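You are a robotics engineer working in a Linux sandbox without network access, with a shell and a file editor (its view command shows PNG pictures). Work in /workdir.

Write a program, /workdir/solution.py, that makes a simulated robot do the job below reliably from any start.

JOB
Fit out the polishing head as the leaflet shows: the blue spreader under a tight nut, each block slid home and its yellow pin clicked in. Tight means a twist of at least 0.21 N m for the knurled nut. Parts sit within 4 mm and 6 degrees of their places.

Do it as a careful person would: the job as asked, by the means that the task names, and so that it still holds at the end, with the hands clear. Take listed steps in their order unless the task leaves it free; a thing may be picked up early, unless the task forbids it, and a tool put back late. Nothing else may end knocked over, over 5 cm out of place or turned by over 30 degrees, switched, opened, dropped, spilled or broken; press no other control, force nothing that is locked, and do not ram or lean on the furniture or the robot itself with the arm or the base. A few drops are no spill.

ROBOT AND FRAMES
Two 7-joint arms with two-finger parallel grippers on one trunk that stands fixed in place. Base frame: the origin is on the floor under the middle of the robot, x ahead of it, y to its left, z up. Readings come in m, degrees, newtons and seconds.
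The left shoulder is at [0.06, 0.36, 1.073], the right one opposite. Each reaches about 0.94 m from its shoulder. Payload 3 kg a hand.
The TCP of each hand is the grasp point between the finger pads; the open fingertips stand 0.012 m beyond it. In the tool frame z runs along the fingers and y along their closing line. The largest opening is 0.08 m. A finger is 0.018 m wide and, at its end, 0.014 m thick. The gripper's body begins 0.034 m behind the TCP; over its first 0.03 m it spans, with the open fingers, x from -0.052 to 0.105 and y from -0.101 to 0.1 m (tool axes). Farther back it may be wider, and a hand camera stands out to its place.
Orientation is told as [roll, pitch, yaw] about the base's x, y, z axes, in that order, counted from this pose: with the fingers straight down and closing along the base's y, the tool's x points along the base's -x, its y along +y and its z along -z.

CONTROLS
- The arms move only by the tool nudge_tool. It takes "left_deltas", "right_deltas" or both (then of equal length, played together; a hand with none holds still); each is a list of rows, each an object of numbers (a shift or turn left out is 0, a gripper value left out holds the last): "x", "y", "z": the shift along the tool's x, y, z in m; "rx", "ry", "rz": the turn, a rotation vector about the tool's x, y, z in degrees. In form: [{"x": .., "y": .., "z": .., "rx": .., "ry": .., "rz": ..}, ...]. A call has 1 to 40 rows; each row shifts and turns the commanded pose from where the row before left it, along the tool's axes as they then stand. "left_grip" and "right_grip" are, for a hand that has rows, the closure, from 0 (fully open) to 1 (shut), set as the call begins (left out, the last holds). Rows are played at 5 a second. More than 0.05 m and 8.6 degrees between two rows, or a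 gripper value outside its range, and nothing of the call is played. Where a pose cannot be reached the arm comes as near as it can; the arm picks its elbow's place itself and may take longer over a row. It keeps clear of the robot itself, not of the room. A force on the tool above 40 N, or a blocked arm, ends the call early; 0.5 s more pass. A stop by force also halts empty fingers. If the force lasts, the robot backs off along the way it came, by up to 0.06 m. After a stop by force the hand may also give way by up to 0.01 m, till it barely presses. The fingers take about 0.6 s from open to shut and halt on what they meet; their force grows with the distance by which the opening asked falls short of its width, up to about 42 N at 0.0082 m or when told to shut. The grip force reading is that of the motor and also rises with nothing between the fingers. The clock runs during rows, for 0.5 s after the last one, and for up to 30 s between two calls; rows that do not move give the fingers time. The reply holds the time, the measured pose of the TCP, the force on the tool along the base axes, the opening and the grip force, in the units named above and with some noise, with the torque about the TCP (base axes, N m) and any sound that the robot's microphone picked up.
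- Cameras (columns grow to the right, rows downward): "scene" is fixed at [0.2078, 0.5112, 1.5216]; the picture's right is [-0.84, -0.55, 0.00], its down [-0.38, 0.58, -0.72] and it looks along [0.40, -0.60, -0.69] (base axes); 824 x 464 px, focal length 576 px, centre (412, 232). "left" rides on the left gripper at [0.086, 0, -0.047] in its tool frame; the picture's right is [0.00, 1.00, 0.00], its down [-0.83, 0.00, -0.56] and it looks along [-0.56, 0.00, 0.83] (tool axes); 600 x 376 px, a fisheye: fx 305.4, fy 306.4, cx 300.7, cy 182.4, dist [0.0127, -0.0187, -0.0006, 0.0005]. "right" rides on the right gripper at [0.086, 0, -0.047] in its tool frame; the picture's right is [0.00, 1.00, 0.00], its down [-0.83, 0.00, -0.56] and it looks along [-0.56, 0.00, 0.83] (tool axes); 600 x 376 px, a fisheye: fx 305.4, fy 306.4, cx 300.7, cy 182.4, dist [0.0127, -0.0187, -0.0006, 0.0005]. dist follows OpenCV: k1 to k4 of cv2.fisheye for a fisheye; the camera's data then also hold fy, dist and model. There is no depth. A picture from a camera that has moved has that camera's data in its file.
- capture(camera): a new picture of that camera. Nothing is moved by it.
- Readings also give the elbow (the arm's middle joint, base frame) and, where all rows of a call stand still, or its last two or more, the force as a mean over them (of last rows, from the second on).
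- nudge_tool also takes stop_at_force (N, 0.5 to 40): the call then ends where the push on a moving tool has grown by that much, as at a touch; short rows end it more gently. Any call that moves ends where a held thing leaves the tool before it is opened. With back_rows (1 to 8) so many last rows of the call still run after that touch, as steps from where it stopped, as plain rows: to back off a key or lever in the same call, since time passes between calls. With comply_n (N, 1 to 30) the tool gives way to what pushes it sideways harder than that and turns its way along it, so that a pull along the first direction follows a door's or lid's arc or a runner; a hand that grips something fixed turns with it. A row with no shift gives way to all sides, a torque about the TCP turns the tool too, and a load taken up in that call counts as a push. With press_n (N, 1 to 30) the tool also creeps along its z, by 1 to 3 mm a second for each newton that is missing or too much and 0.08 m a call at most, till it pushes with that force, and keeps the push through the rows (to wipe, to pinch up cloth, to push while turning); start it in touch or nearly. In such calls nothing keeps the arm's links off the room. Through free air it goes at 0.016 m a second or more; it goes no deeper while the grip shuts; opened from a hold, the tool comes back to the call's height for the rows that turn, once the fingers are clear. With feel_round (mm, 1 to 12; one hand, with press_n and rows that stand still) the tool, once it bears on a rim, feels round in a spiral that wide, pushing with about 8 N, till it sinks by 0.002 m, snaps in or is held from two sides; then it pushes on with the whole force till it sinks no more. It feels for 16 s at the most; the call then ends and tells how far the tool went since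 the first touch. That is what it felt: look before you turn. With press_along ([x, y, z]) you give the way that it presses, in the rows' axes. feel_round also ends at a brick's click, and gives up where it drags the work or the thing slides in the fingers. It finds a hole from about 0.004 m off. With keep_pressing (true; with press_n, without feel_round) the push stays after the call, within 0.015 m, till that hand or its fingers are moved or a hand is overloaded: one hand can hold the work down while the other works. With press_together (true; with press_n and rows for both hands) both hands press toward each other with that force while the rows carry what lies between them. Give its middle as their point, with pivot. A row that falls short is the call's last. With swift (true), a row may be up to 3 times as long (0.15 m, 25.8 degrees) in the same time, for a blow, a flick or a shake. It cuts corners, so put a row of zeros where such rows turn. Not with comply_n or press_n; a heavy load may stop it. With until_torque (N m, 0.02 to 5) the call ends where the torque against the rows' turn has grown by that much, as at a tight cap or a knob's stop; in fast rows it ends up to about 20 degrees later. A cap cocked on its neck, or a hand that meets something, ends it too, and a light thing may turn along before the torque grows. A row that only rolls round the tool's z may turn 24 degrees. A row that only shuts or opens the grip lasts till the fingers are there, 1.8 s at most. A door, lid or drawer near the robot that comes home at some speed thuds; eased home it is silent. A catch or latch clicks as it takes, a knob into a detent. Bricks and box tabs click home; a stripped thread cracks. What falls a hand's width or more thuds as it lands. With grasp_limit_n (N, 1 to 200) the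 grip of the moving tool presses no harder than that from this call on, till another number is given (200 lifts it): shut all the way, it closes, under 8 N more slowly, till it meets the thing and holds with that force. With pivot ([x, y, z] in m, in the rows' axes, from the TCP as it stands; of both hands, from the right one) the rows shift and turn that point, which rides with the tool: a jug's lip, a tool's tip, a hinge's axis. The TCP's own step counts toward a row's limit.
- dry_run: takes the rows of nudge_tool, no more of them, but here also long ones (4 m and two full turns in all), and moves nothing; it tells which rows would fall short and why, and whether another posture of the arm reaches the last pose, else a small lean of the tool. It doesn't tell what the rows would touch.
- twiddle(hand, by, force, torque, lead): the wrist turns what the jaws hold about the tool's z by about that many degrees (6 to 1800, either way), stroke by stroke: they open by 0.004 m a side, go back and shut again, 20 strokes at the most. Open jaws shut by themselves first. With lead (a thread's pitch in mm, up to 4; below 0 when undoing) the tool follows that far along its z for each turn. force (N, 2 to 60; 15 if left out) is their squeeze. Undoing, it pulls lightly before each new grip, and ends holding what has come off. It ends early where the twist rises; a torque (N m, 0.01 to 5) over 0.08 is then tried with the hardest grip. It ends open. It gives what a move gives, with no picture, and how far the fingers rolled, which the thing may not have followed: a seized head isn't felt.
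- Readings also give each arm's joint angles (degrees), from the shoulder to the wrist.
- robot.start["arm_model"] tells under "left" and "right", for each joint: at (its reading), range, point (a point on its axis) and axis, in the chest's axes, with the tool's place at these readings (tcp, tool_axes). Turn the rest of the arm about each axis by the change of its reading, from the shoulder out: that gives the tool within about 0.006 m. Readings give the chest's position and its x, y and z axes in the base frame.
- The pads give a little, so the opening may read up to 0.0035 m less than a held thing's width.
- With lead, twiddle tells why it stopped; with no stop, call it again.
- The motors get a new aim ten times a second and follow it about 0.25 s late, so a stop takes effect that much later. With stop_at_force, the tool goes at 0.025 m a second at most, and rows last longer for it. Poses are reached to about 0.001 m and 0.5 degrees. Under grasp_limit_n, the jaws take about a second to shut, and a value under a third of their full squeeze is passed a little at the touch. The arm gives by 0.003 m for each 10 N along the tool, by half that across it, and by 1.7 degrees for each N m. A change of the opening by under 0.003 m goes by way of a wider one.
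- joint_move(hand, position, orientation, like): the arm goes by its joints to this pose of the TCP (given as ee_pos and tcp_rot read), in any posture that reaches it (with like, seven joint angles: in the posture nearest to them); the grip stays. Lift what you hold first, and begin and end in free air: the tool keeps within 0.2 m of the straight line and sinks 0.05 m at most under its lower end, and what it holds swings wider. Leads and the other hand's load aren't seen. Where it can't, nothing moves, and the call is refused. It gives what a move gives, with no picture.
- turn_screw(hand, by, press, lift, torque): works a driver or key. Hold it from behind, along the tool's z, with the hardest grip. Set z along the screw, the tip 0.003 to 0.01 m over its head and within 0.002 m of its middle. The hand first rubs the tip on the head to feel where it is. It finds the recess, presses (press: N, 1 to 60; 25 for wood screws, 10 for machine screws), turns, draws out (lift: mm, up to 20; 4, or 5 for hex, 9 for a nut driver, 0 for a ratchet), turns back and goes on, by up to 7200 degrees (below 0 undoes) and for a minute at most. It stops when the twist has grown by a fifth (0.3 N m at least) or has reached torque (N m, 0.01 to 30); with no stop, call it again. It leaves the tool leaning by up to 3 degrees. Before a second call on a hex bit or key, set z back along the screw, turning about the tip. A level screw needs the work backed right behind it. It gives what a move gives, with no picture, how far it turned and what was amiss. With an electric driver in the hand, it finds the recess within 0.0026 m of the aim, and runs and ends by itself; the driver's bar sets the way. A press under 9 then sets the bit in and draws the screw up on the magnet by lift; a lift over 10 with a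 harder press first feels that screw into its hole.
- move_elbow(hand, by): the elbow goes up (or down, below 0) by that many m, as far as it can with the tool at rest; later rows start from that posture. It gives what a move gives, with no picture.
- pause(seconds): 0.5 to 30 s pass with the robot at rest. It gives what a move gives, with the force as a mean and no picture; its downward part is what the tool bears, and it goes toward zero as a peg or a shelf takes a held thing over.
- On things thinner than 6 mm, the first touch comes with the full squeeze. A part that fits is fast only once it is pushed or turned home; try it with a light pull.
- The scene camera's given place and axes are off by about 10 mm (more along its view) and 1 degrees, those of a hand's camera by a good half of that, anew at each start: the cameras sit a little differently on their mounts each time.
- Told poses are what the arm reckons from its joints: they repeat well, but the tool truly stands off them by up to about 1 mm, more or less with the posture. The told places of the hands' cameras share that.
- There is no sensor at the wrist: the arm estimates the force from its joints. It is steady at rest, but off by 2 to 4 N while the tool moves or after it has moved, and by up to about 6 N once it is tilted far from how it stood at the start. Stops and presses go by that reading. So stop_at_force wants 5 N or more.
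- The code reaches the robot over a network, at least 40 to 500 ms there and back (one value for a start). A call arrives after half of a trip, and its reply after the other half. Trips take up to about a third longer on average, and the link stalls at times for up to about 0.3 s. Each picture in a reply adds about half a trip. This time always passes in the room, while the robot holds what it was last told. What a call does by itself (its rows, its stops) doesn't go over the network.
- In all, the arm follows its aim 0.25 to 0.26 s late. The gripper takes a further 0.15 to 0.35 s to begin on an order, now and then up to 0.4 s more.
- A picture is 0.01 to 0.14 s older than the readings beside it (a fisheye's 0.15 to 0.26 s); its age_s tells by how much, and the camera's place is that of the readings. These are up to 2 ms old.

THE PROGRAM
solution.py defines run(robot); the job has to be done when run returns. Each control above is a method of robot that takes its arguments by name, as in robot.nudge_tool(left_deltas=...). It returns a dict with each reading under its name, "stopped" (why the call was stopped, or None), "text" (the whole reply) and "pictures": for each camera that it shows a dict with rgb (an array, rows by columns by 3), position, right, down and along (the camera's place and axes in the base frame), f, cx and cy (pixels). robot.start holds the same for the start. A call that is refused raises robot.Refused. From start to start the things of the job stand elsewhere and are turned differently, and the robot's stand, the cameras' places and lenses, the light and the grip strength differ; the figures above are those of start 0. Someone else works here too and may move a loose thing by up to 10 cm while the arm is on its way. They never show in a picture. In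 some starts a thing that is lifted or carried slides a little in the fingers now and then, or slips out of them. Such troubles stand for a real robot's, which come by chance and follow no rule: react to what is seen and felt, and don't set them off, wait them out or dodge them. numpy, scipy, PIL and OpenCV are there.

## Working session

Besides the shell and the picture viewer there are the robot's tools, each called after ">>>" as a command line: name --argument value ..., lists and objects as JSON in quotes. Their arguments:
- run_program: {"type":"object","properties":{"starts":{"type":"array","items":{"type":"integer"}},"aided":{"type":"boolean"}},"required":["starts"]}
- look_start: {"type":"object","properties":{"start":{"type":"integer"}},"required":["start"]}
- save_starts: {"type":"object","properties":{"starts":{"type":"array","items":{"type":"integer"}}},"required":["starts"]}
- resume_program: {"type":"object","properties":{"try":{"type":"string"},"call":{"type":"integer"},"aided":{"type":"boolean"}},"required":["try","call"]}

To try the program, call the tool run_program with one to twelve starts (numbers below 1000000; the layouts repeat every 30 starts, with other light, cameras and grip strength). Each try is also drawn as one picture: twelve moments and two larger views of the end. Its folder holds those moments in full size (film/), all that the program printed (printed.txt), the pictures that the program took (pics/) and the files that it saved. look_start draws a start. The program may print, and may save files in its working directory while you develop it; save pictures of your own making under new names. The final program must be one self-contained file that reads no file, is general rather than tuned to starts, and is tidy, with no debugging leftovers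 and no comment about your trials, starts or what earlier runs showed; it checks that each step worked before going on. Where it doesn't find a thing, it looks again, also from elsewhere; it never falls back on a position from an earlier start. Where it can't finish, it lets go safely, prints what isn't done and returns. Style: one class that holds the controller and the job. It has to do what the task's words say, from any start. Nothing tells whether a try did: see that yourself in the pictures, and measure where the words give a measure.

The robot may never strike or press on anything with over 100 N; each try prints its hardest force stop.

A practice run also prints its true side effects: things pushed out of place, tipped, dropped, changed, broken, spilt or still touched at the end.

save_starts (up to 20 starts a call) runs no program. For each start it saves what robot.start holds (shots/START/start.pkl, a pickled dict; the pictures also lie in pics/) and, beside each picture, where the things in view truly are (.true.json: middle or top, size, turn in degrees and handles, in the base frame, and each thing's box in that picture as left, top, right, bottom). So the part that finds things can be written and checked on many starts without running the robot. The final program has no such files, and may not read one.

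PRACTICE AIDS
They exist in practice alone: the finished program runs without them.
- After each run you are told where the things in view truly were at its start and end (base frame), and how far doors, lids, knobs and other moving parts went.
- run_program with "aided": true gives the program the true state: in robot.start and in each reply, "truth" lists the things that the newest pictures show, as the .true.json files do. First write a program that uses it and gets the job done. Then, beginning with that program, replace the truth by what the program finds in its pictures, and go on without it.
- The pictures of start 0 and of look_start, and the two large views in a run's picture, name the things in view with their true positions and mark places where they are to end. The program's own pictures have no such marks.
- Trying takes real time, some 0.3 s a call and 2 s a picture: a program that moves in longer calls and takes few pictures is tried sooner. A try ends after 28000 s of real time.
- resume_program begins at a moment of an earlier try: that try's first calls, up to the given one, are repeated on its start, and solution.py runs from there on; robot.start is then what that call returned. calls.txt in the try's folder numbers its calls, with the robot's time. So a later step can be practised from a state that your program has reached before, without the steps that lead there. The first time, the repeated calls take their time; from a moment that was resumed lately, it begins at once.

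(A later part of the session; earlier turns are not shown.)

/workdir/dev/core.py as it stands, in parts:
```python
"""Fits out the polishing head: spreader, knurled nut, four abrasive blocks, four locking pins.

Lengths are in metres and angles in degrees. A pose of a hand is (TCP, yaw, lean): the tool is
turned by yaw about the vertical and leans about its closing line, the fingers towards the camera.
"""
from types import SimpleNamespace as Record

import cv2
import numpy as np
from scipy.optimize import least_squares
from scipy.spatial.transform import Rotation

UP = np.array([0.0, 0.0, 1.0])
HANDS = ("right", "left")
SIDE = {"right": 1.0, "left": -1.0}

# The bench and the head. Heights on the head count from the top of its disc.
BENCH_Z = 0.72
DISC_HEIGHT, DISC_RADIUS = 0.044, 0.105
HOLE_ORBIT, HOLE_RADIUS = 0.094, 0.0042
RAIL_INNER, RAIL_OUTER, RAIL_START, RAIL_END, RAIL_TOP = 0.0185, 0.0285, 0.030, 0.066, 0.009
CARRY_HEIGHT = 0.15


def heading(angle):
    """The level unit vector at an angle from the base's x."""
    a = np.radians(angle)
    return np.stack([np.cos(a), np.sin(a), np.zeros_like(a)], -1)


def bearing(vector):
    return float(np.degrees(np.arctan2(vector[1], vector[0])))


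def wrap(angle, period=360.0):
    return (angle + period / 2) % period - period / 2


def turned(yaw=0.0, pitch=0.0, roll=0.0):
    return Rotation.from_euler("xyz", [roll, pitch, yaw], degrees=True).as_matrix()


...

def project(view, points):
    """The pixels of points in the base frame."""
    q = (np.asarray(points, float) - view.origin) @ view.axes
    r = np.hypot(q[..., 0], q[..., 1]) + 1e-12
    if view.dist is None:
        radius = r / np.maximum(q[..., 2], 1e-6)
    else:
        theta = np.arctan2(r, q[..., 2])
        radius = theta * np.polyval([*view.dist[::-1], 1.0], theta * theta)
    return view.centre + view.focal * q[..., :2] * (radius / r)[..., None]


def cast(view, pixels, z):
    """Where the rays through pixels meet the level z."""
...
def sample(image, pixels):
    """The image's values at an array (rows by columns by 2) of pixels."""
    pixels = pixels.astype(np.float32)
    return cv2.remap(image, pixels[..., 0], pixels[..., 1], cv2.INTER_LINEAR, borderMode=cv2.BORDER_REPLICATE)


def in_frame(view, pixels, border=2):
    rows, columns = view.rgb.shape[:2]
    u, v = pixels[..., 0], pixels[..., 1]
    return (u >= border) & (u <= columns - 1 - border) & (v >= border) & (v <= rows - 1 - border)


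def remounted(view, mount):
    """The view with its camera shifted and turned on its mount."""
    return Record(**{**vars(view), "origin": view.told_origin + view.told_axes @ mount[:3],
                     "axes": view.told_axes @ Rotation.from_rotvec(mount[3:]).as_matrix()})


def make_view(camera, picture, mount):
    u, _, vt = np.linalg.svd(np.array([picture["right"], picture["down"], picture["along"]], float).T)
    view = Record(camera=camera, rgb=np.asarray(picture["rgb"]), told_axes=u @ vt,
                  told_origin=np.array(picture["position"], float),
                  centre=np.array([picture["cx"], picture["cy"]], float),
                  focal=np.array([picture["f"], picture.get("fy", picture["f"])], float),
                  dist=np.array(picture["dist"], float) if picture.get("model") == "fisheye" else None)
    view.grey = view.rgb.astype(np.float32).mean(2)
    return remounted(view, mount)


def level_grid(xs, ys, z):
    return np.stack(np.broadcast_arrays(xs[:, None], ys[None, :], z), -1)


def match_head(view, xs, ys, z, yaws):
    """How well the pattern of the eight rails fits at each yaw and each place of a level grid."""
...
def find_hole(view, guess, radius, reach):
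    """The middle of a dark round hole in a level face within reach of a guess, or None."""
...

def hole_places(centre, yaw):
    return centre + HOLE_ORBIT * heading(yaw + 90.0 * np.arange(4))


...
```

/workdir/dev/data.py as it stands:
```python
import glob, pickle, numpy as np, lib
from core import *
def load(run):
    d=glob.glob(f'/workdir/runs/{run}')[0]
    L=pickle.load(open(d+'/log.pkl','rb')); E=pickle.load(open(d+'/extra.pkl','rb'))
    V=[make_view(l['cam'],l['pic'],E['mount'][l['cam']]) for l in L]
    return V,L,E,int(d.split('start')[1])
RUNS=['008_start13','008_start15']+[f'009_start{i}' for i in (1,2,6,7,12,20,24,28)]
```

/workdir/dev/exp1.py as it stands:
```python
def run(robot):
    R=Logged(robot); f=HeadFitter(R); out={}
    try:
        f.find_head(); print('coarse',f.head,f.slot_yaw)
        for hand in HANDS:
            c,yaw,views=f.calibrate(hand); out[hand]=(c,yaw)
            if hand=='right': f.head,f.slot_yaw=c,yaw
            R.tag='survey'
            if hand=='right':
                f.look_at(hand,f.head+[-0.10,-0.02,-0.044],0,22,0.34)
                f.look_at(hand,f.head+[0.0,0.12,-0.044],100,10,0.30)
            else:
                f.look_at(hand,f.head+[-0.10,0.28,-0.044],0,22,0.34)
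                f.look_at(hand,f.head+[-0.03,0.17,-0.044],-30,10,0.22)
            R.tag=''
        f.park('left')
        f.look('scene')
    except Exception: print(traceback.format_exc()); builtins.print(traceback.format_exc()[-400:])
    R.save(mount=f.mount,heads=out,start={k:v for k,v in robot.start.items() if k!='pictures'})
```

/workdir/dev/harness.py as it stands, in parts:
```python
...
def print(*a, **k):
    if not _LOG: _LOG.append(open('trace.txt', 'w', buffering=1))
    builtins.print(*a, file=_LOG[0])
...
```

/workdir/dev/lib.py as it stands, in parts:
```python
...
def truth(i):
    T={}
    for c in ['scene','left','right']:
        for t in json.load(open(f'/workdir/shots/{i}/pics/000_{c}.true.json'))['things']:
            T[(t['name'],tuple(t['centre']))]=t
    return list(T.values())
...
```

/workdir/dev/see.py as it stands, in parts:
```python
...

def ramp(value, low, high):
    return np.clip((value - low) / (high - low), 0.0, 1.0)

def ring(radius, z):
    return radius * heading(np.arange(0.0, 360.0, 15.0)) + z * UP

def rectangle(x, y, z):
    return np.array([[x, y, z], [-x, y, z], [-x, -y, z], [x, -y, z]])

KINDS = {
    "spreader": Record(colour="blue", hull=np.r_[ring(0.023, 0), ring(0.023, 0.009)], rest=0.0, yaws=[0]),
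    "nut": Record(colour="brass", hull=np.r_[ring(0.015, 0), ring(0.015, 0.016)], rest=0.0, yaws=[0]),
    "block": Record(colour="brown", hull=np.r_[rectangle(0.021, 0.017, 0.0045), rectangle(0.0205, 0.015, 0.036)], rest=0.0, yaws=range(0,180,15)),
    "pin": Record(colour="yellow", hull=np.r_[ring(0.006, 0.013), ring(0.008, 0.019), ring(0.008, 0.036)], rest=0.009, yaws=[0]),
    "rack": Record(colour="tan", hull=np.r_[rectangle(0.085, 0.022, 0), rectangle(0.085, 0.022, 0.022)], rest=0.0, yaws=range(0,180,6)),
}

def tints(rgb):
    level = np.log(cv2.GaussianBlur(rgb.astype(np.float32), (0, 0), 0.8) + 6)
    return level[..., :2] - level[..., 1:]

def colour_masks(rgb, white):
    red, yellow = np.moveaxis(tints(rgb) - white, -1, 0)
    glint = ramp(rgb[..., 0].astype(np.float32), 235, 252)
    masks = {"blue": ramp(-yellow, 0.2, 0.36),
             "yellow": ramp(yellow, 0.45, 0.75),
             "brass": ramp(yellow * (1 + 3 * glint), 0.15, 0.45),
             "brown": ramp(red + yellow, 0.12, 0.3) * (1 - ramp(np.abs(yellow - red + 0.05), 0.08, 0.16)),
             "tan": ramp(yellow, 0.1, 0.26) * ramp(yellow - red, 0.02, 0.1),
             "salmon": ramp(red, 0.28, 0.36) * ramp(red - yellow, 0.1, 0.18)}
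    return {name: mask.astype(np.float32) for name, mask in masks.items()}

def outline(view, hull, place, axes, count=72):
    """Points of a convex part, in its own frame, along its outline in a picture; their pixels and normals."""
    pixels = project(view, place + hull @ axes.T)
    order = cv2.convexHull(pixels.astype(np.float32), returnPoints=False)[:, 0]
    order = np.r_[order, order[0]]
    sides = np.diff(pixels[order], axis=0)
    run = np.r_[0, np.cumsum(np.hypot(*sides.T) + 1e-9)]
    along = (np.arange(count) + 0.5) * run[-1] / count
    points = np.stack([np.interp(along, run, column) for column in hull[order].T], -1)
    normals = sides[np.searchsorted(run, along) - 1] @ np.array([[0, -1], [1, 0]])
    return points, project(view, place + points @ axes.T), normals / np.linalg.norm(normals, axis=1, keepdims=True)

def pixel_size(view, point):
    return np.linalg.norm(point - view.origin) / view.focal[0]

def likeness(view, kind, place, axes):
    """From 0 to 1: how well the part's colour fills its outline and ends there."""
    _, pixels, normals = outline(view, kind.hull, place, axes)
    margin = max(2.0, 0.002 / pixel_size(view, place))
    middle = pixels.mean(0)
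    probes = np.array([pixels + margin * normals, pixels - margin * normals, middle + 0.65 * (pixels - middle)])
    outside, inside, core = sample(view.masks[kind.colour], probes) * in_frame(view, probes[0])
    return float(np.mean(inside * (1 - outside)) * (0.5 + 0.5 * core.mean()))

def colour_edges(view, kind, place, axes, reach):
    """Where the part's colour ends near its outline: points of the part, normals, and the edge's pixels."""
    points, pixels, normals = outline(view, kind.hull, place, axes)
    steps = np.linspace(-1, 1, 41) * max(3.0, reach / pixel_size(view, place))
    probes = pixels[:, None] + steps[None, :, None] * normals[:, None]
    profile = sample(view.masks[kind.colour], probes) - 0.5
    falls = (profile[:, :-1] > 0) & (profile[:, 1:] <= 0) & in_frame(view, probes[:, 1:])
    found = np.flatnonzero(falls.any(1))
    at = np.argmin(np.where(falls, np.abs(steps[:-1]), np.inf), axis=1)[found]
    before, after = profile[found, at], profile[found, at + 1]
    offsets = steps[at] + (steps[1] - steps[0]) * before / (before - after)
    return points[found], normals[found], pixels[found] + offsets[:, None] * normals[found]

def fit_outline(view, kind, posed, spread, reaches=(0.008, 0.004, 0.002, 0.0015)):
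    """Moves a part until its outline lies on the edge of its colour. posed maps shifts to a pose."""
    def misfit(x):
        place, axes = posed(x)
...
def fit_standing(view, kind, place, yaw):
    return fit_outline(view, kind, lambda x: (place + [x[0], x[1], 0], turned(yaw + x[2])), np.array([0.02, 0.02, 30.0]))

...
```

View /workdir/v/a.png

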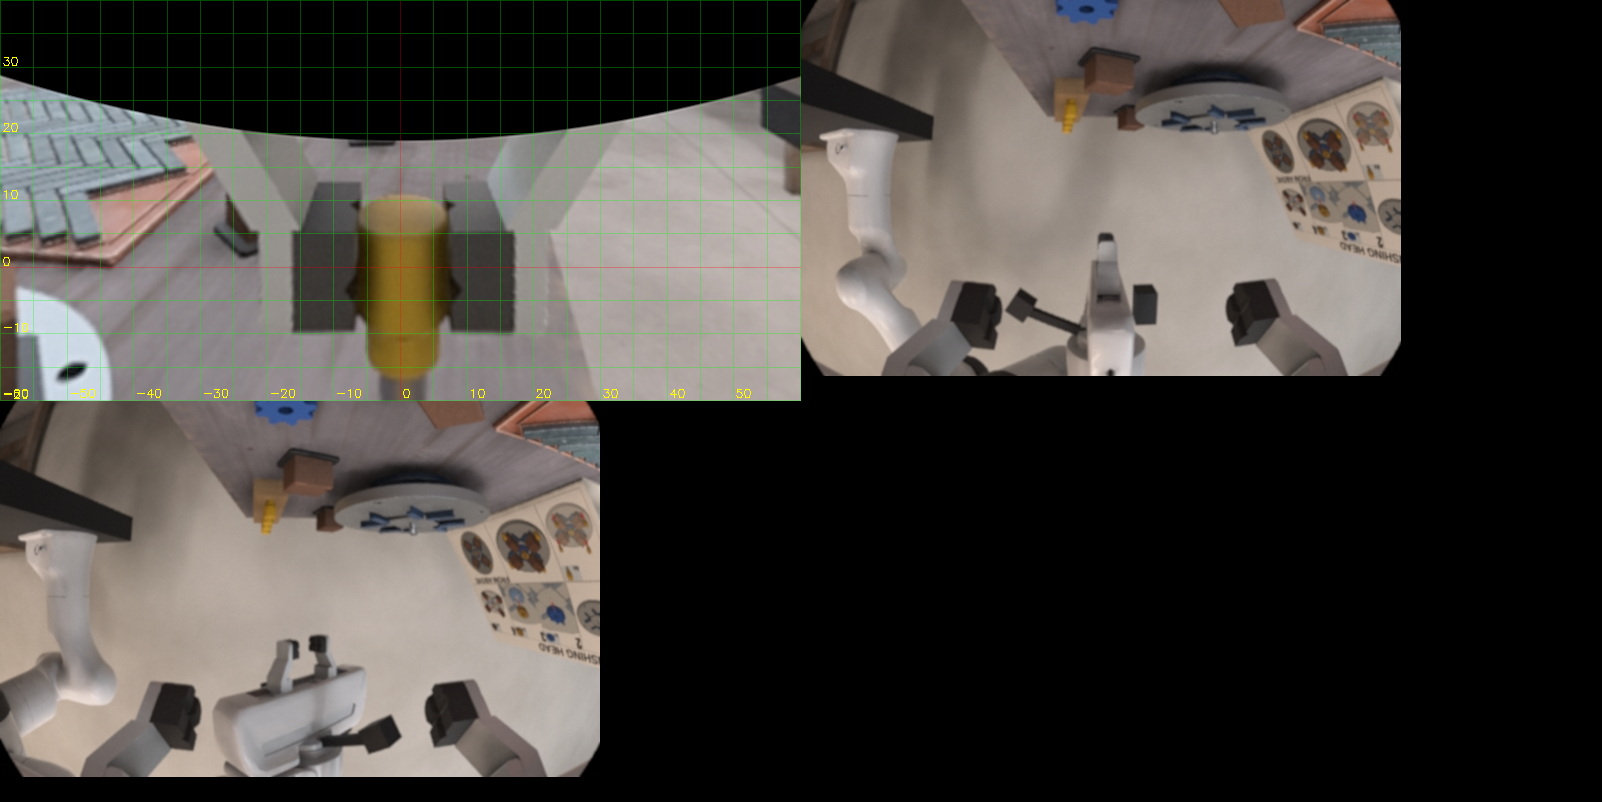

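```bash
cd /workdir/dev; cp core.py core_old.py; cat > t15.py <<'E'
from data import *
from see import *
# spreader phase and mat colour
out=[];mat=[]
for r in RUNS:
    V,L,E,i=load(r); c,yaw=E['heads']['right']; T=lib.truth(i); white={}
    t=[t for t in T if t['name']=='water spreader'][0]
    for v in V[:-1]:
        white.setdefault(v.camera,np.median(tints(v.rgb)[:260].reshape(-1,2),0))
        v.masks=colour_masks(v.rgb,white[v.camera])
        p=np.r_[t['centre'][:2],0.72]
        place,axes=fit_standing(v,KINDS['spreader'],p,0)
        if likeness(v,KINDS['spreader'],place,axes)>0.6:
            ang=np.arange(0,360,5.); px=project(v,place+0.009*UP+np.array([.017,.0185,.02])[:,None,None]*heading(ang))
            z=np.sum(np.log(sample(v.grey,px)+8).mean(0)*np.exp(8j*np.radians(ang)))/72
            out.append((wrap(np.degrees(np.angle(z))/8-t['yaw'],45),abs(z),np.linalg.norm(p-v.origin)))
        if v is V[13]:
            tn=tints(v.rgb)-white[v.camera]; lum=np.log(cv2.GaussianBlur(v.grey,(0,0),.8)+6); lum-=np.median(lum[:260])
            sel=(slice(235,275),slice(240,440)); m=tn[sel][...,0]>0.12
            mat.append(np.c_[tn[sel][m],lum[sel][m]])
out=np.array(out); print(np.percentile(out,[0,5,50,95,100],axis=0).round(2))
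mat=np.concatenate(mat); print(np.percentile(np.c_[mat,mat[:,0]-mat[:,1]],[2,10,30,50,90,98],axis=0).round(2))
E
python t15.py
```

```text
[[4.49 0.05 0.22]
 [4.9  0.07 0.24]
 [5.62 0.1  0.34]
 [6.4  0.15 0.49]
 [6.62 0.17 0.58]]
[[ 0.15  0.06 -0.39  0.05]
 [ 0.2   0.1  -0.15  0.08]
 [ 0.25  0.13  0.03  0.13]
 [ 0.31  0.15  0.11  0.15]
 [ 0.38  0.2   0.28  0.18]
 [ 0.41  0.23  0.37  0.2 ]]
```

```bash
cd /workdir/dev; python - <<'E'
old=open('core_old.py').read()
def part(a,b): return old[old.index(a):old.index(b)]
head='''"""Fits out the polishing head: spreader, knurled nut, four abrasive blocks, four locking pins.

Lengths are in metres and angles in degrees. A pose of a hand is (TCP, yaw, lean): the tool is
turned by yaw about the vertical and leans about its closing line, the fingers towards the camera.
The place of a part is the middle of its underside. A step that goes wrong raises RuntimeError.
"""
from itertools import product
from types import SimpleNamespace as Record

import cv2
import numpy as np
from scipy.optimize import least_squares
from scipy.spatial.transform import Rotation

UP = np.array([0.0, 0.0, 1.0])
HANDS = ("right", "left")
SIDE = {"right": 1.0, "left": -1.0}

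# The bench and the head. Heights on the head count from the top of its disc.
BENCH_Z = 0.72
DISC_HEIGHT, DISC_RADIUS = 0.044, 0.105
HOLE_ORBIT, HOLE_RADIUS = 0.094, 0.0042
RAIL_INNER, RAIL_OUTER, RAIL_START, RAIL_END, RAIL_TOP = 0.0185, 0.0285, 0.030, 0.066, 0.009
HUB_HALF, HUB_TOP, STUD_TOP = 0.030, 0.005, 0.022
BLOCK_ENTRY, BLOCK_HOME = 0.098, 0.057
PIN_SHANK = 0.013
LEAFLET_FOOT, LEAFLET_SLOPE = 0.145, 35.0
CARRY_HEIGHT, HOVER = 0.14, 0.05
NUT_TORQUE, THREAD_PITCH = 0.3, 1.5


# ---- geometry

'''
geom=part('def heading','def turned')+'''def ramp(value, low, high):
    return np.clip((value - low) / (high - low), 0.0, 1.0)


def turned(yaw=0.0, pitch=0.0, roll=0.0):
    (cy, cp, cr), (sy, sp, sr) = (f(np.radians([yaw, pitch, roll])) for f in (np.cos, np.sin))
    return np.array([[cy * cp, cy * sp * sr - sy * cr, cy * sp * cr + sy * sr],
                     [sy * cp, sy * sp * sr + cy * cr, sy * sp * cr - cy * sr],
                     [-sp, cp * sr, cp * cr]])


def tool_axes(yaw, lean, roll=0.0):
    return turned(yaw, lean, roll) * [-1.0, 1.0, -1.0]


def flat_distance(a, b):
    return float(np.hypot(a[0] - b[0], a[1] - b[1]))


def ring(radius, z):
    return radius * heading(np.arange(0.0, 360.0, 15.0)) + z * UP


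def rectangle(x, y, z):
    return np.array([[x, y, z], [-x, y, z], [-x, -y, z], [x, -y, z]])


def hole_places(centre, yaw):
    return centre + HOLE_ORBIT * heading(yaw + 90.0 * np.arange(4))


@lru_cache(maxsize=None)
def hand_points(opening):
    """Points on the fingers, the gripper's body and its cameras in the tool frame, each with a margin."""
    points = []
    for z in np.linspace(0.012, -0.033, 16):
        thickness = np.interp(-z, [0.005, 0.02, 0.034], [0.0145, 0.023, 0.027])
        half = np.interp(-z, [0.005, 0.034], [0.009, 0.0105])
        points += [(x, side * (opening / 2 + y), z, 0.0)
                   for x, y, side in product((-half, 0, half), np.linspace(0, thickness, 4), (-1, 1))]
    body = [(-0.02, -0.034), (0.0, -0.034), (0.02, -0.034), (-0.03, -0.06), (0.03, -0.06)]
    front = [(0.075, -0.053), (0.086, -0.046), (0.097, -0.040), (0.112, -0.065)]
    back = [(-0.053, -0.042), (-0.042, -0.042), (-0.03, -0.042), (-0.053, -0.065), (-0.053, -0.087)]
    for section, half, count in ((body, 0.1, 17), (front, 0.016, 3), (back, 0.045, 7)):
        points += [(x, y, z, 0.002) for (x, z), y in product(section, np.linspace(-half, half, count))]
    return np.array(points)


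def gaps(points, columns):
    """Distances from points to upright columns (x, y, yaw, half length, half width, rounding, top)."""
    x, y, yaw, length, width, rounding, top = columns.T
    dx, dy, above = points[:, :1] - x, points[:, 1:2] - y, points[:, 2:3] - top
    c, s = np.cos(np.radians(yaw)), np.sin(np.radians(yaw))
    u, v = np.abs(dx * c + dy * s) - length + rounding, np.abs(dy * c - dx * s) - width + rounding
    aside = np.hypot(np.maximum(u, 0), np.maximum(v, 0)) + np.minimum(np.maximum(u, v), 0) - rounding
    return np.where((aside > 0) & (above > 0), np.hypot(aside, above), np.maximum(aside, above))


# The loose things. hull: the convex shape that shows the colour. solids: columns as (half length,
# half width, rounding, top). rest: how high it stands over the bench. period: after how much it
# looks the same again. turns: the tool's yaws against the part, with the width between the pads.
# holds: where the fingertips' lowest edge may be, as (shift away from the camera, height).
KINDS = {
    "spreader": Record(colour="blue", hull=np.r_[ring(0.023, 0), ring(0.023, 0.003), ring(0.02, 0.009)],
                       solids=[(0.023, 0.023, 0.023, 0.009)], rest=0.0, period=45.0,
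                       turns=[(turn, 0.046) for turn in range(0, 360, 45)],
                       holds=[(0.0, 0.0015)], leans=range(0, 31, 5)),
    "nut": Record(colour="brass", hull=np.r_[ring(0.0148, 0.004), ring(0.0148, 0.016)],
                  solids=[(0.015, 0.015, 0.015, 0.016)], rest=0.0, period=None,
                  turns=[(turn, 0.030) for turn in range(0, 360, 15)],
                  holds=[(0.0, 0.004)], leans=range(0, 36, 5)),
    "block": Record(colour="brown", hull=np.r_[rectangle(0.021, 0.017, 0.0056), rectangle(0.021, 0.017, 0.034),
                                               rectangle(0.019, 0.015, 0.036)],
                    solids=[(0.028, 0.023, 0.003, 0.0056), (0.021, 0.017, 0.0, 0.035)], rest=0.0, period=180.0,
                    turns=[(0, 0.034), (90, 0.042), (180, 0.034), (270, 0.042)],
                    holds=[(0.0, 0.017), (0.0, 0.021)], leans=range(0, 36, 5)),
    "pin": Record(colour="yellow", hull=np.r_[ring(0.006, PIN_SHANK), ring(0.008, 0.021), ring(0.008, 0.036)],
                  solids=[(0.008, 0.008, 0.008, 0.036)], rest=0.009, period=None,
                  turns=[(turn, 0.016) for turn in range(0, 360, 10)],
                  holds=[(0.0, 0.020), (0.003, 0.020), (-0.003, 0.020), (0.0, 0.025)], leans=range(0, 46, 5)),
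    "rack": Record(colour="tan", hull=np.r_[rectangle(0.085, 0.022, 0), rectangle(0.085, 0.022, 0.022)],
                   solids=[(0.085, 0.022, 0.0, 0.022)], rest=0.0, period=180.0),
}


# ---- pictures

'''
pics=part('def project','def make_view')+'''def pixel_size(view, point):
    return np.linalg.norm(point - view.origin) / view.focal[0]


def log_colours(rgb):
    """For each pixel: red against green, green against blue, and brightness, as logarithms."""
    level = np.log(cv2.GaussianBlur(rgb.astype(np.float32), (0, 0), 0.8) + 6)
    return np.dstack([level[..., :2] - level[..., 1:], level.mean(2)])


def colour_masks(rgb, neutral):
    """From 0 to 1, how far each pixel has the colours of the parts, of the rack and of the stone mat."""
    red, yellow, light = np.moveaxis(log_colours(rgb) - neutral, -1, 0)
    glint = ramp(rgb[..., 0].astype(np.float32), 235, 252)
    salmon = ramp(red - yellow, 0.08, 0.14) * ramp(red, 0.15, 0.22) * ramp(light, -0.4, -0.15)
    masks = {"blue": ramp(-yellow, 0.12, 0.3),
             "brass": ramp(yellow * (1 + 3 * glint), 0.15, 0.45),
             "yellow": ramp(yellow, 0.45, 0.75),
             "brown": ramp(red + yellow, 0.12, 0.3) * ramp(red - yellow, -0.1, -0.03) * (1 - salmon),
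             "tan": ramp(yellow, 0.1, 0.26) * ramp(yellow - red, 0.02, 0.1),
             "salmon": salmon}
    return {name: mask.astype(np.float32) for name, mask in masks.items()}


'''+part('def make_view','def level_grid').replace('make_view(camera, picture, mount)','make_view(picture, mount, neutral)').replace('camera=camera, ','').replace('''    return remounted(view, mount)''','''    view.masks = colour_masks(view.rgb, neutral)
    return remounted(view, mount)''')+part('def level_grid','def hole_places')+'''def outline(view, hull, place, axes, count=72):
    """Points of a convex part, in its own frame, along its outline in a picture; their pixels and normals."""
    pixels = project(view, place + hull @ axes.T)
    order = cv2.convexHull(pixels.astype(np.float32), returnPoints=False)[:, 0]
    order = np.r_[order, order[0]]
    sides = np.diff(pixels[order], axis=0)
    run = np.r_[0, np.cumsum(np.hypot(*sides.T) + 1e-9)]
    along = (np.arange(count) + 0.5) * run[-1] / count
    points = np.stack([np.interp(along, run, column) for column in hull[order].T], -1)
    normals = sides[np.searchsorted(run, along) - 1] @ np.array([[0, -1], [1, 0]])
    return points, project(view, place + points @ axes.T), normals / (np.hypot(*normals.T)[:, None] + 1e-9)


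def likeness(view, kind, place, axes):
    """From 0 to 1, how well the part's colour fills its outline and ends there."""
    _, pixels, normals = outline(view, kind.hull, place, axes)
    margin = max(2.0, 0.002 / pixel_size(view, place))
    middle = pixels.mean(0)
    probes = np.array([pixels + margin * normals, pixels - margin * normals, middle + 0.65 * (pixels - middle)])
    outside, inside, core = sample(view.masks[kind.colour], probes) * in_frame(view, probes[0])
    return float(np.mean(inside * (1 - outside)) * (0.5 + 0.5 * core.mean()))


def colour_edges(view, kind, place, axes, reach):
    """Where the part's colour ends near its outline: points of the part, normals, and the edge's pixels."""
    points, pixels, normals = outline(view, kind.hull, place, axes)
    steps = np.linspace(-1, 1, 41) * max(3.0, reach / pixel_size(view, place))
    probes = pixels[:, None] + steps[None, :, None] * normals[:, None]
    profile = sample(view.masks[kind.colour], probes) - 0.5
    falls = (profile[:, :-1] > 0) & (profile[:, 1:] <= 0) & in_frame(view, probes[:, 1:])
    found = np.flatnonzero(falls.any(1))
    at = np.argmin(np.where(falls, np.abs(steps[:-1]), np.inf), axis=1)[found]
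    before, after = profile[found, at], profile[found, at + 1]
    offsets = steps[at] + (steps[1] - steps[0]) * before / (before - after)
    return points[found], normals[found], pixels[found] + offsets[:, None] * normals[found]


def fit_outline(views, kind, posed, spread):
    """Moves a part until its outline lies on the edge of its colour; posed makes a pose of the shifts."""
    def misfit(x):
        place, axes = posed(x)
        errors = [np.sum((project(view, place + points @ axes.T) - edges) * normals, 1)
                  for view, (points, normals, edges) in zip(views, marks)]
        return np.concatenate([*errors, x / spread])

    shifts = np.zeros(len(spread))
    for reach in (0.008, 0.004, 0.002, 0.0015):
        marks = [colour_edges(view, kind, *posed(shifts), reach) for view in views]
        if sum(len(mark[0]) for mark in marks) >= 12:
            scale = max(0.7, 0.25 * reach / pixel_size(views[-1], posed(shifts)[0]))
            shifts = least_squares(misfit, shifts, loss="cauchy", f_scale=scale, x_scale=spread, max_nfev=8).x
    return shifts


def star_yaw(view, place):
    """How the spreader is turned, from the eight bright points of its star."""
    angles = np.arange(0.0, 360.0, 5.0)
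    pixels = project(view, place + 0.009 * UP + np.array([0.017, 0.0185, 0.02])[:, None, None] * heading(angles))
    wave = np.log(sample(view.grey, pixels) + 8).mean(0) @ np.exp(8j * np.radians(angles))
    return float(np.degrees(np.angle(wave)) / 8 - 5.6)


def measure(views, name, place, yaw, free_height=False):
    """An upright thing as the views show it near a guess."""
    kind = KINDS[name]
    spread = np.array([0.02, 0.02, 0.005 if free_height else 1e-7, 30.0 if kind.period == 180 else 1e-4])
    shifts = fit_outline(views, kind, lambda x: (place + x[:3] * [1, 1, free_height], turned(yaw + x[3])), spread)
    place, yaw = place + shifts[:3] * [1, 1, free_height], yaw + shifts[3] * (kind.period == 180)
    if name == "spreader":
        yaw = star_yaw(views[0], place)
    return Record(name=name, place=place, yaw=yaw, range=np.linalg.norm(place - views[-1].origin),
                  score=min(likeness(view, kind, place, turned(yaw)) for view in views))


def detect(view, bench):
    """The things that stand upright on the bench in a view."""
    found = []
    for name, kind in KINDS.items():
        _, _, stats, centres = cv2.connectedComponentsWithStats((view.masks[kind.colour] > 0.5).astype(np.uint8))
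        height = kind.hull[:, 2].mean()
        for area, centre in zip(stats[1:, cv2.CC_STAT_AREA], centres[1:]):
            place = cast(view, centre, bench + kind.rest + height) - height * UP
            if area < 40 or np.linalg.norm(place - view.origin) > 0.5:
                continue
            if not 0.4 < area / cv2.contourArea(outline(view, kind.hull, place, np.eye(3))[1].astype(np.float32)) < 1.6:
                continue
            yaws = np.arange(0.0, 180.0, 9.0) if kind.period == 180 else [0.0]
            thing = measure([view], name, place, max(yaws, key=lambda yaw: likeness(view, kind, place, turned(yaw))))
            thing.pixel = centre
            if thing.score > (0.5 if name in ("rack", "spreader") else 0.65):
                found.append(thing)
    return [thing for thing in found if thing.name == "rack" or
            not any(other.score > thing.score and np.hypot(*(other.pixel - thing.pixel)) < 6 for other in found)]


'''
open('part1.py','w').write(head.replace('from itertools','from functools import lru_cache\nfrom itertools')+geom+pics)
E
cat > part2.py <<'E'
class HeadFitter:
    """The controller and the job."""

    def __init__(self, robot):
        self.robot = robot
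        self.state = robot.start
        self.arm = {hand: self.read_arm(hand) for hand in HANDS}
        self.mount = {camera: np.zeros(6) for camera in robot.start["pictures"]}
        self.neutral = {}
        self.bench = BENCH_Z
        self.head, self.slot_yaw = None, 0.0
        self.head_for = {}
        self.loose, self.fitted = [], []
        self.clutter = set()
        self.firm_ground = []

    # ---- moving

    def read_arm(self, hand):
        model = self.robot.start["arm_model"][hand]
        points, fingers = np.array(model["point"]), np.array(model["tool_axes"])[2]
        wrist_to_tcp = np.array(model["tcp"]) - points[5]
        length = wrist_to_tcp @ fingers
        shoulder = np.array(self.robot.start["chest position"]) + points[1]
        forearm = points[5] - points[3]
        return Record(shoulder=shoulder, upper=np.linalg.norm(points[3] - points[1]), fore=np.linalg.norm(forearm),
                      crook=np.arccos(forearm @ model["axis"][4] / np.linalg.norm(forearm)),
                      length=length, offset=np.linalg.norm(wrist_to_tcp - length * fingers),
                      roll_range=model["range"][6],
                      rest=shoulder + ([0.33, 0.0, -0.02] if hand == "right" else [0.30, 0.26, -0.02]))

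    def azimuth(self, hand, point):
        return bearing(point - self.arm[hand].shoulder)

    def wound(self, hand, point, yaw):
        """The same yaw, give or take full turns, nearest to the middle of the wrist's range."""
        middle = self.azimuth(hand, point) - SIDE[hand] * np.mean(self.arm[hand].roll_range)
        return middle + wrap(yaw - middle)

    def slack(self, hand, tcp, yaw, lean):
        """How much farther the arm could stretch at a pose; below zero it cannot take the pose well."""
        arm, axes = self.arm[hand], tool_axes(yaw, lean)
        to_flange = tcp - arm.length * axes[:, 2] - arm.shoulder
        free_roll = SIDE[hand] * (bearing(to_flange) - yaw)
        roll = free_roll + wrap(bearing([-to_flange @ axes[:, 0], SIDE[hand] * to_flange @ axes[:, 1]]) - free_roll)
        if not arm.roll_range[0] + 4 < roll < arm.roll_range[1] - 4:
            return -1.0
        a = np.radians(roll)
        wrist = to_flange - arm.offset * (SIDE[hand] * np.sin(a) * axes[:, 1] - np.cos(a) * axes[:, 0])
        distance = np.linalg.norm(wrist)
        cosine = (arm.fore ** 2 + distance ** 2 - arm.upper ** 2) / (2 * arm.fore * distance)
        forearm_dip = np.arcsin(-wrist[2] / distance) + np.arccos(min(cosine, 1.0)) + arm.crook
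        fingers_dip = np.arctan2(-axes[2, 2], axes[:, 2] @ heading(bearing(wrist)))
        if distance < 0.28 or np.degrees(fingers_dip - forearm_dip) < 12:
            return -1.0
        return arm.upper + arm.fore - distance

    def tcp(self, hand):
        return np.array(self.state[hand + "_ee_pos"], float)

    def axes(self, hand):
        roll, pitch, yaw = self.state[hand + "_tcp_rot"]
        return tool_axes(yaw, pitch, roll)

    def pose(self, hand):
        """The measured pose, its yaw counted on through full turns of the wrist."""
        _, lean, yaw = self.state[hand + "_tcp_rot"]
        swing, bend, roll = self.state[hand + "_joint angles"][4:]
        expected = self.azimuth(hand, self.tcp(hand)) - SIDE[hand] * (roll + swing * np.cos(np.radians(bend)))
        return self.tcp(hand), expected + wrap(yaw - expected), lean

    def rows_through(self, hand, poses, step, turn):
        """Rows for nudge_tool that lead from the measured pose through the given ones."""
        last = self.pose(hand)
        here, axes, rows = last[0], self.axes(hand), []
        for pose in poses:
            swing = np.hypot(pose[1] - last[1], pose[2] - last[2])
            count = int(max(1, np.ceil(np.linalg.norm(pose[0] - last[0]) / step), np.ceil(swing / turn)))
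            for share in np.arange(1, count + 1) / count:
                there, yaw, lean = (a + share * (b - a) for a, b in zip(last, pose))
                new_axes = tool_axes(yaw, lean)
                values = [*((there - here) @ axes), *Rotation.from_matrix(axes.T @ new_axes).as_rotvec(degrees=True)]
                rows.append(dict(zip(("x", "y", "z", "rx", "ry", "rz"), map(float, values))))
                here, axes = there, new_axes
            last = pose
        return rows

    def play(self, hand, rows, opening=None, **options):
        """Plays rows; tells whether they ran to their end."""
        if opening is not None:
            options[hand + "_grip"] = float(np.clip(1 - opening / 0.08, 0, 1))
        for first in range(0, len(rows), 40):
            self.state = self.robot.nudge_tool(**{hand + "_deltas": rows[first:first + 40]}, **options)
            if self.state["stopped"]:
                return False
        return True

    def move(self, hand, *poses, step=0.045, turn=7.5, rest=0, **options):
        return self.play(hand, self.rows_through(hand, poses, step, turn) + [{}] * rest, **options)

    def glide(self, hand, *poses, **options):
        """A move that should meet nothing."""
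        if not self.move(hand, *poses, rest=2, **options):
            raise RuntimeError(f"the {hand} arm was stopped: {self.state['stopped']}")

    def settle(self, hand, pose):
        """Brings the tool exactly to a pose nearby."""
        for _ in range(3):
            if np.linalg.norm(self.tcp(hand) - pose[0]) < 0.0004:
                break
            self.glide(hand, pose, step=0.015)

    def feel(self, hand, pose, force=6.0, step=0.003):
        """Moves until the pose is reached or something is met; tells whether it was reached."""
        return self.move(hand, pose, step=step, rest=1, stop_at_force=force)

    def grip(self, hand, opening):
        """Sets the fingers and tells the width between them."""
        self.play(hand, [{}] * 5, opening=opening)
        return self.state[hand + "_grip_width"]

    def rise(self, hand, height):
        tcp, yaw, lean = self.pose(hand)
        self.glide(hand, (tcp + height * UP, yaw, lean), step=0.012)

    def travel(self, hand, tcp, yaw, lean, **options):
        """Goes to a pose over the top of the work, turning the wrist where the arm has room to."""
        here, yaw0, lean0 = self.pose(hand)
        first, last = (np.array([p[0], p[1], max(p[2], self.bench + CARRY_HEIGHT)]) for p in (here, tcp))
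        poses = [(first, yaw0, lean0)] if first[2] > here[2] else []
        shoulder = self.arm[hand].shoulder
        for share in np.linspace(0, 1, 7)[1:-1]:
            point, way, tilt = (a + share * (b - a) for a, b in zip((first, yaw0, lean0), (last, yaw, lean)))
            while self.slack(hand, point, way, tilt) < 0 < tilt - 5 and flat_distance(point, shoulder) < 0.75:
                tilt -= 5
            while -1 < self.slack(hand, point, way, tilt) < 0.02:
                point = point + 0.005 * heading(bearing(shoulder - point))
            poses.append((point, way, tilt))
        poses.append((last, yaw, lean))
        if last[2] > tcp[2]:
            poses.append((tcp, yaw, lean))
        self.glide(hand, *poses, **options)

    def park(self, hand):
        """Takes a hand out of the other arm's way."""
        place = self.arm[hand].rest
        if np.linalg.norm(self.tcp(hand) - place) > 0.02:
            self.travel(hand, place, self.azimuth(hand, place), 0.0)

    def use(self, hand):
        """Clears the way for a hand."""
        self.park("left" if hand == "right" else "right")

    # ---- seeing

    def view_of(self, camera, picture):
        if camera not in self.neutral:
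            self.neutral[camera] = np.median(log_colours(picture["rgb"])[:260], axis=(0, 1))
        return make_view(picture, self.mount[camera], self.neutral[camera])

    def look(self, camera):
        return self.view_of(camera, self.robot.capture(camera=camera)["pictures"][camera])

    def look_at(self, hand, target, turn, lean, distance):
        """Takes a picture of a point with open fingers, or from as near to it as the arm reaches."""
        self.use(hand)
        yaw = self.azimuth(hand, target) + SIDE[hand] * turn
        tcp = target - tool_axes(yaw, lean) @ (np.array([0.086, 0.0, -0.047]) + distance * np.array([-0.5, 0.0, 0.866]))
        shoulder = self.arm[hand].shoulder
        way = heading(bearing(shoulder - target)) * np.sign(flat_distance(tcp, shoulder) - 0.55)
        for _ in range(20):
            if self.slack(hand, tcp, yaw, lean) < 0.04:
                tcp = tcp + 0.01 * way
        self.travel(hand, tcp, yaw, lean, opening=0.08)
        return self.look(hand)

    def find_head(self):
        """Finds the head roughly by the pattern of its rails."""
        xs, ys, yaws = np.arange(0.1, 1.1, 0.003), np.arange(-0.6, 0.6, 0.003), np.arange(0.0, 90.0, 6.0)
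        z = self.bench + DISC_HEIGHT + RAIL_TOP / 2
        scores = [match_head(make_view(picture, self.mount[camera], 0.0), xs, ys, z, yaws)
                  for camera, picture in self.robot.start["pictures"].items()]
        stands = [("right", 0.50, -0.15, 15.0), ("right", 0.58, -0.20, 0.0), ("right", 0.42, -0.25, 25.0),
                  ("left", 0.50, 0.15, 15.0), ("left", 0.58, 0.30, 0.0), ("left", 0.42, 0.20, 25.0)]
        for hand, x, y, lean in stands:
            self.use(hand)
            self.travel(hand, np.array([x, y, self.bench + 0.32]), 0.0, lean)
            scores.append(match_head(self.look(hand), xs, ys, z, yaws))
            best = np.max(scores, axis=0)
            k, i, j = np.unravel_index(np.argmax(best), best.shape)
            if best[k, i, j] > 0.6:
                self.head, self.slot_yaw = np.array([xs[i], ys[j], self.bench + DISC_HEIGHT]), yaws[k]
                self.neutral.clear()
                return
        raise RuntimeError("the polishing head was not found")

    def calibrate(self, hand):
        """Measures the head, and how the hand's camera sits on its mount, from the four pin holes."""
        views, fit = [], np.r_[self.head, self.slot_yaw, self.mount[hand]]
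        start = fit.copy()
        spread = np.array([0.02, 0.02, 0.0002 if self.head_for else 0.001, 5.0, *[0.005] * 3, *[0.012] * 3])

        def misfit(x):
            holes = hole_places(x[:3], x[3])
            errors = [project(remounted(view, x[4:]), holes[k]) - pixel for view, k, pixel in marks]
            return np.concatenate([*errors, 0.3 * (x - start) / spread])

        stands = [(0, 25, 0.26), (-70, 0, 0.19), (10, 0, 0.16), (90, 10, 0.19), (170, 8, 0.19),
                  (130, 15, 0.24), (45, 25, 0.22)]
        for count, stand in enumerate(stands, 1):
            views.append(self.look_at(hand, fit[:3], *stand))
            for reach in (0.02, 0.004):
                marks = []
                for view in views:
                    view = remounted(view, fit[4:])
                    for k, guess in enumerate(hole_places(fit[:3], fit[3])):
                        hole = find_hole(view, guess, HOLE_RADIUS, reach)
                        if hole is not None:
                            marks.append((view, k, project(view, hole)))
                result = least_squares(misfit, fit, loss="cauchy" if reach < 0.01 else "soft_l1", x_scale=spread)
                fit = result.x
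            good = np.sum(np.hypot(*result.fun[:2 * len(marks)].reshape(-1, 2).T) < 1.0)
            if count >= 5 and good >= 13:
                break
        if good < 9:
            raise RuntimeError(f"the {hand} camera could not make out the holes of the head")
        if not self.head_for:
            self.head, self.slot_yaw, self.bench = fit[:3], fit[3], fit[2] - DISC_HEIGHT
        self.mount[hand], self.head_for[hand] = fit[4:], fit[:3]
        for view in views:
            self.take_stock(remounted(view, fit[4:]))

    def head_error(self, hand, view, near):
        """How far the head lies from its noted place for this arm as it now stands, by the holes in view."""
        errors, weights = [self.head_for[hand] - self.head], [0.3]
        for guess in hole_places(self.head, self.slot_yaw):
            hole = find_hole(view, guess, HOLE_RADIUS, 0.003)
            if hole is not None and flat_distance(hole, guess) < 0.003:
                errors.append(hole - guess)
                weights.append(3.0 if flat_distance(hole, near) < 0.01 else 0.5)
        return np.average(errors, axis=0, weights=weights) * [1, 1, 0]

    def take_stock(self, view):
        """Notes the loose things and the low clutter that a view shows around the head."""
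        for thing in detect(view, self.bench):
            x, y, _ = thing.place - self.head
            if x > LEAFLET_FOOT or abs(y) > 0.6 or np.hypot(x, y) < DISC_RADIUS:
                continue
            same = [old for old in self.loose if flat_distance(old.place, thing.place) < 0.02
                    and (old.name == "rack") == (thing.name == "rack")]
            if all(thing.score / thing.range > old.score / old.range or thing.range < 0.22 for old in same):
                self.loose = [old for old in self.loose if not any(old is other for other in same)] + [thing]
        rows, columns = np.nonzero(cv2.erode(view.masks["salmon"], np.ones((3, 3))) > 0.7)
        points = cast(view, np.c_[columns, rows], self.bench + 0.005)
        steep = np.hypot(*(points - view.origin)[:, :2].T) < view.origin[2] - self.bench
        self.clutter.update(map(tuple, np.round(points[steep, :2] / 0.006).astype(int)))

    def missing(self):
        """How many of the parts have been neither fitted nor found."""
        names = [thing.name for thing in self.loose + self.fitted]
        return sum(max(0, count - names.count(name))
                   for name, count in (("spreader", 1), ("nut", 1), ("block", 4), ("pin", 4)))

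    def survey(self):
        """Looks over the bench from one place after another until all parts are known."""
        stands = [("left", -0.10, 0.26, 0.32), ("left", -0.01, 0.14, 0.22), ("right", -0.12, -0.02, 0.30),
                  ("right", 0.0, -0.14, 0.22), ("left", -0.06, 0.44, 0.26), ("left", -0.16, 0.12, 0.22),
                  ("right", -0.18, -0.10, 0.22), ("left", 0.06, 0.14, 0.18)]
        for hand, x, y, distance in stands:
            if self.missing():
                self.take_stock(self.look_at(hand, self.head + [x, y, -DISC_HEIGHT], 0, 20, distance))

    # ---- planning

    def columns(self, without=None):
        """All that stands on the bench, as upright columns."""
        x, y, z = self.head
        rows = [(x, y, 0, DISC_RADIUS, DISC_RADIUS, DISC_RADIUS, z), (x, y, 0, 0.005, 0.005, 0.005, z + STUD_TOP),
                (x, y, self.slot_yaw, HUB_HALF, HUB_HALF, 0, z + HUB_TOP)]
        for yaw, side in product(self.slot_yaw + 90.0 * np.arange(4), (-0.5, 0.5)):
            middle = self.head + turned(yaw) @ [(RAIL_START + RAIL_END) / 2, side * (RAIL_INNER + RAIL_OUTER), 0]
            rows.append((*middle[:2], yaw, (RAIL_END - RAIL_START) / 2, (RAIL_OUTER - RAIL_INNER) / 2, 0, z + RAIL_TOP))
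        for thing in self.loose + self.fitted:
            if thing is not without:
                rows += [(*thing.place[:2], thing.yaw, *solid[:3], thing.place[2] + solid[3])
                         for solid in KINDS[thing.name].solids]
        rows += [(0.006 * i, 0.006 * j, 0, 0.004, 0.004, 0.004, self.bench + 0.01) for i, j in self.clutter]
        return np.array(rows)

    def clearance(self, pose, opening, columns):
        """The least room around the hand at a pose."""
        tcp, yaw, lean = pose
        shape = hand_points(round(opening, 3))
        points = tcp + shape[:, :3] @ tool_axes(yaw, lean).T
        near = np.hypot(*(columns[:, :2] - tcp[:2]).T) - columns[:, 3] < np.where(columns[:, 6] > tcp[2], 0.13, 0.06)
        room = gaps(points, columns[near]).min(1, initial=1.0) - shape[:, 3]
        to_leaflet = (self.head - points + [LEAFLET_FOOT, 0, -DISC_HEIGHT]) @ turned(pitch=LEAFLET_SLOPE)[:, 0]
        return min(room.min(), to_leaflet.min())

    def holding(self, grasp, place, yaw):
        """The pose in which a grasp holds a part that stands at a place."""
        lean = np.radians(grasp.lean)
        fingertips = 0.012 * np.cos(lean) + 0.009 * abs(np.sin(lean))
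        return place + grasp.hold[0] * heading(yaw) + (grasp.hold[1] + fingertips) * UP, yaw, grasp.lean

    def best_yaw(self, grasp, name, places, yaw, play, columns, outward=None):
        """The least cost of holding a part at all of the places, and the tool's yaw for that."""
        best, other = (np.inf, None), self.arm["left" if grasp.hand == "right" else "right"]
        if flat_distance(places[0], other.rest) < 0.27:
            return best
        for turn, width in KINDS[name].turns:
            way = self.wound(grasp.hand, places[0], yaw + turn)
            poses = [self.holding(grasp, place, way) for place in places]
            slack = min(self.slack(grasp.hand, *pose) for pose in poses)
            if width != grasp.width or slack < 0.004:
                continue
            cost = 40 * (1 - ramp(slack, 0, 0.035)) ** 2 + 0.02 * abs(way - self.azimuth(grasp.hand, places[0]))
            if outward is not None:
                cost += 3 + 3 * np.cos(np.radians(way - outward))
            if cost < best[0]:
                room = min(self.clearance(pose, width + play, columns) for pose in poses)
                if room > 0:
                    best = min(best, (cost + 40 * (1 - ramp(room, 0, 0.006)) ** 2, way), key=lambda pair: pair[0])
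        return best

    def plan(self, things, seat, without=None):
        """The best way of taking one of the things and setting it on a seat with one hand, or None."""
        kind, best, columns = KINDS[seat.name], None, self.columns(without)
        around = [self.columns(without or thing) for thing in things]
        widths = sorted({width for _, width in kind.turns})
        for lean, hand, hold, width in product(seat.leans, HANDS, kind.holds, widths):
            grasp = Record(hand=hand, lean=lean, hold=hold, width=width)
            cost = abs(lean) + 5 * (hold != kind.holds[0]) + 10 * (width != widths[0])
            cost += 3 * (np.linalg.norm(self.tcp(hand) - self.arm[hand].rest) < 0.02)
            if best is not None and cost >= best.cost:
                continue
            placing, place_yaw = self.best_yaw(grasp, seat.name, seat.path, seat.yaw, 0.006, columns, seat.outward)
            for thing, obstacles in zip(things, around):
                if cost + placing < (best.cost if best else np.inf):
                    picking, pick_yaw = self.best_yaw(grasp, seat.name, [thing.place], thing.yaw, 0.012, obstacles)
                    if cost + placing + picking < (best.cost if best else np.inf):
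                        best = Record(**vars(grasp), cost=cost + placing + picking, thing=thing, seat=seat,
                                      pick_yaw=pick_yaw, place_yaw=place_yaw)
        return best

    def bench_seats(self, name, without):
        """Free places on the bench, the roomiest and handiest first."""
        columns = self.columns(without)
        ground = cv2.convexHull(np.array(self.firm_ground, np.float32))
        spots = level_grid(np.arange(-0.3, 0.0, 0.02), np.arange(-0.2, 0.45, 0.02), 0.0).reshape(-1, 3)
        spots = np.array([p for p in spots + self.head - DISC_HEIGHT * UP
                          if cv2.pointPolygonTest(ground, (float(p[0]), float(p[1])), True) > -0.005])
        room = gaps(spots, columns).min(1) - np.hypot(*KINDS[name].solids[0][:2])
        order = np.argsort(0.1 * np.hypot(spots[:, 0] - 0.55, spots[:, 1]) - np.minimum(room, 0.035))
        return [Record(name=name, path=[spots[i]], place=spots[i], yaw=yaw, leans=KINDS[name].leans, outward=None,
                       final=False)
                for i in order[:12] if room[i] > 0.005 for yaw in ((0, 45, 90, 135) if name == "block" else (0,))]

    def plan_for(self, seat):
        """A way straight to the seat, or else to a free place on the bench from which there is one."""
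        things = [thing for thing in self.loose if thing.name == seat.name]
        if not things:
            raise RuntimeError(f"no loose {seat.name} was found")
        best = self.plan(things, seat)
        if seat.name != "pin" and (best is None or best.cost > 70):
            for stop in self.bench_seats(seat.name, things[0] if len(things) == 1 else None):
                onward = self.plan([stop], seat, without=things[0] if len(things) == 1 else None)
                first = onward and (best is None or onward.cost + 20 < best.cost) and self.plan(things, stop)
                if first and (best is None or first.cost + 20 < best.cost):
                    return first
        if best is None:
            raise RuntimeError(f"no {seat.name} can be brought to its place")
        return best

    # ---- handling

    def pick(self, plan):
        """Takes the planned thing; tells whether it still stood as planned for."""
        hand, thing, kind = plan.hand, plan.thing, KINDS[plan.thing.name]
        self.use(hand)
        tcp, yaw, lean = self.holding(plan, thing.place, plan.pick_yaw)
        self.travel(hand, tcp + HOVER * UP, yaw, lean, opening=plan.width + 0.012)
        above = self.look(hand)
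        seen = measure([above], thing.name, thing.place, thing.yaw)
        self.loose = [other for other in self.loose if other is not thing]
        if seen.score > 0.45:
            self.loose.append(seen)
        self.take_stock(above)
        turn = wrap(seen.yaw - thing.yaw, kind.period) if kind.period else 0.0
        if seen.score <= 0.45 or flat_distance(seen.place, thing.place) > 0.006 or abs(turn) > 10:
            return False
        self.loose = [other for other in self.loose
                      if other.name != thing.name or flat_distance(other.place, seen.place) > 0.02]
        tcp, yaw, lean = self.holding(plan, seen.place, yaw + turn)
        self.glide(hand, (tcp + 0.035 * UP, yaw, lean))
        if not self.feel(hand, (tcp + 0.002 * UP, yaw, lean), force=7.0, step=0.005):
            raise RuntimeError(f"the fingers met something on their way down to the {thing.name}")
        seen = measure([above, self.look(hand)], thing.name, seen.place, seen.yaw, free_height=True)
        if seen.score < 0.4:
            raise RuntimeError(f"the {thing.name} is not between the fingers")
        seen.place[2] = max(seen.place[2], thing.place[2])
        self.settle(hand, self.holding(plan, seen.place, yaw))
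        if abs(self.grip(hand, 0.0) - plan.width + 0.001) > 0.003:
            raise RuntimeError(f"the fingers missed the {thing.name}")
        gripped = self.look(hand)
        seen = measure([gripped], thing.name, seen.place, seen.yaw)
        plan.offset = (seen.place - self.tcp(hand)) @ self.axes(hand) * [1, 0, 1]
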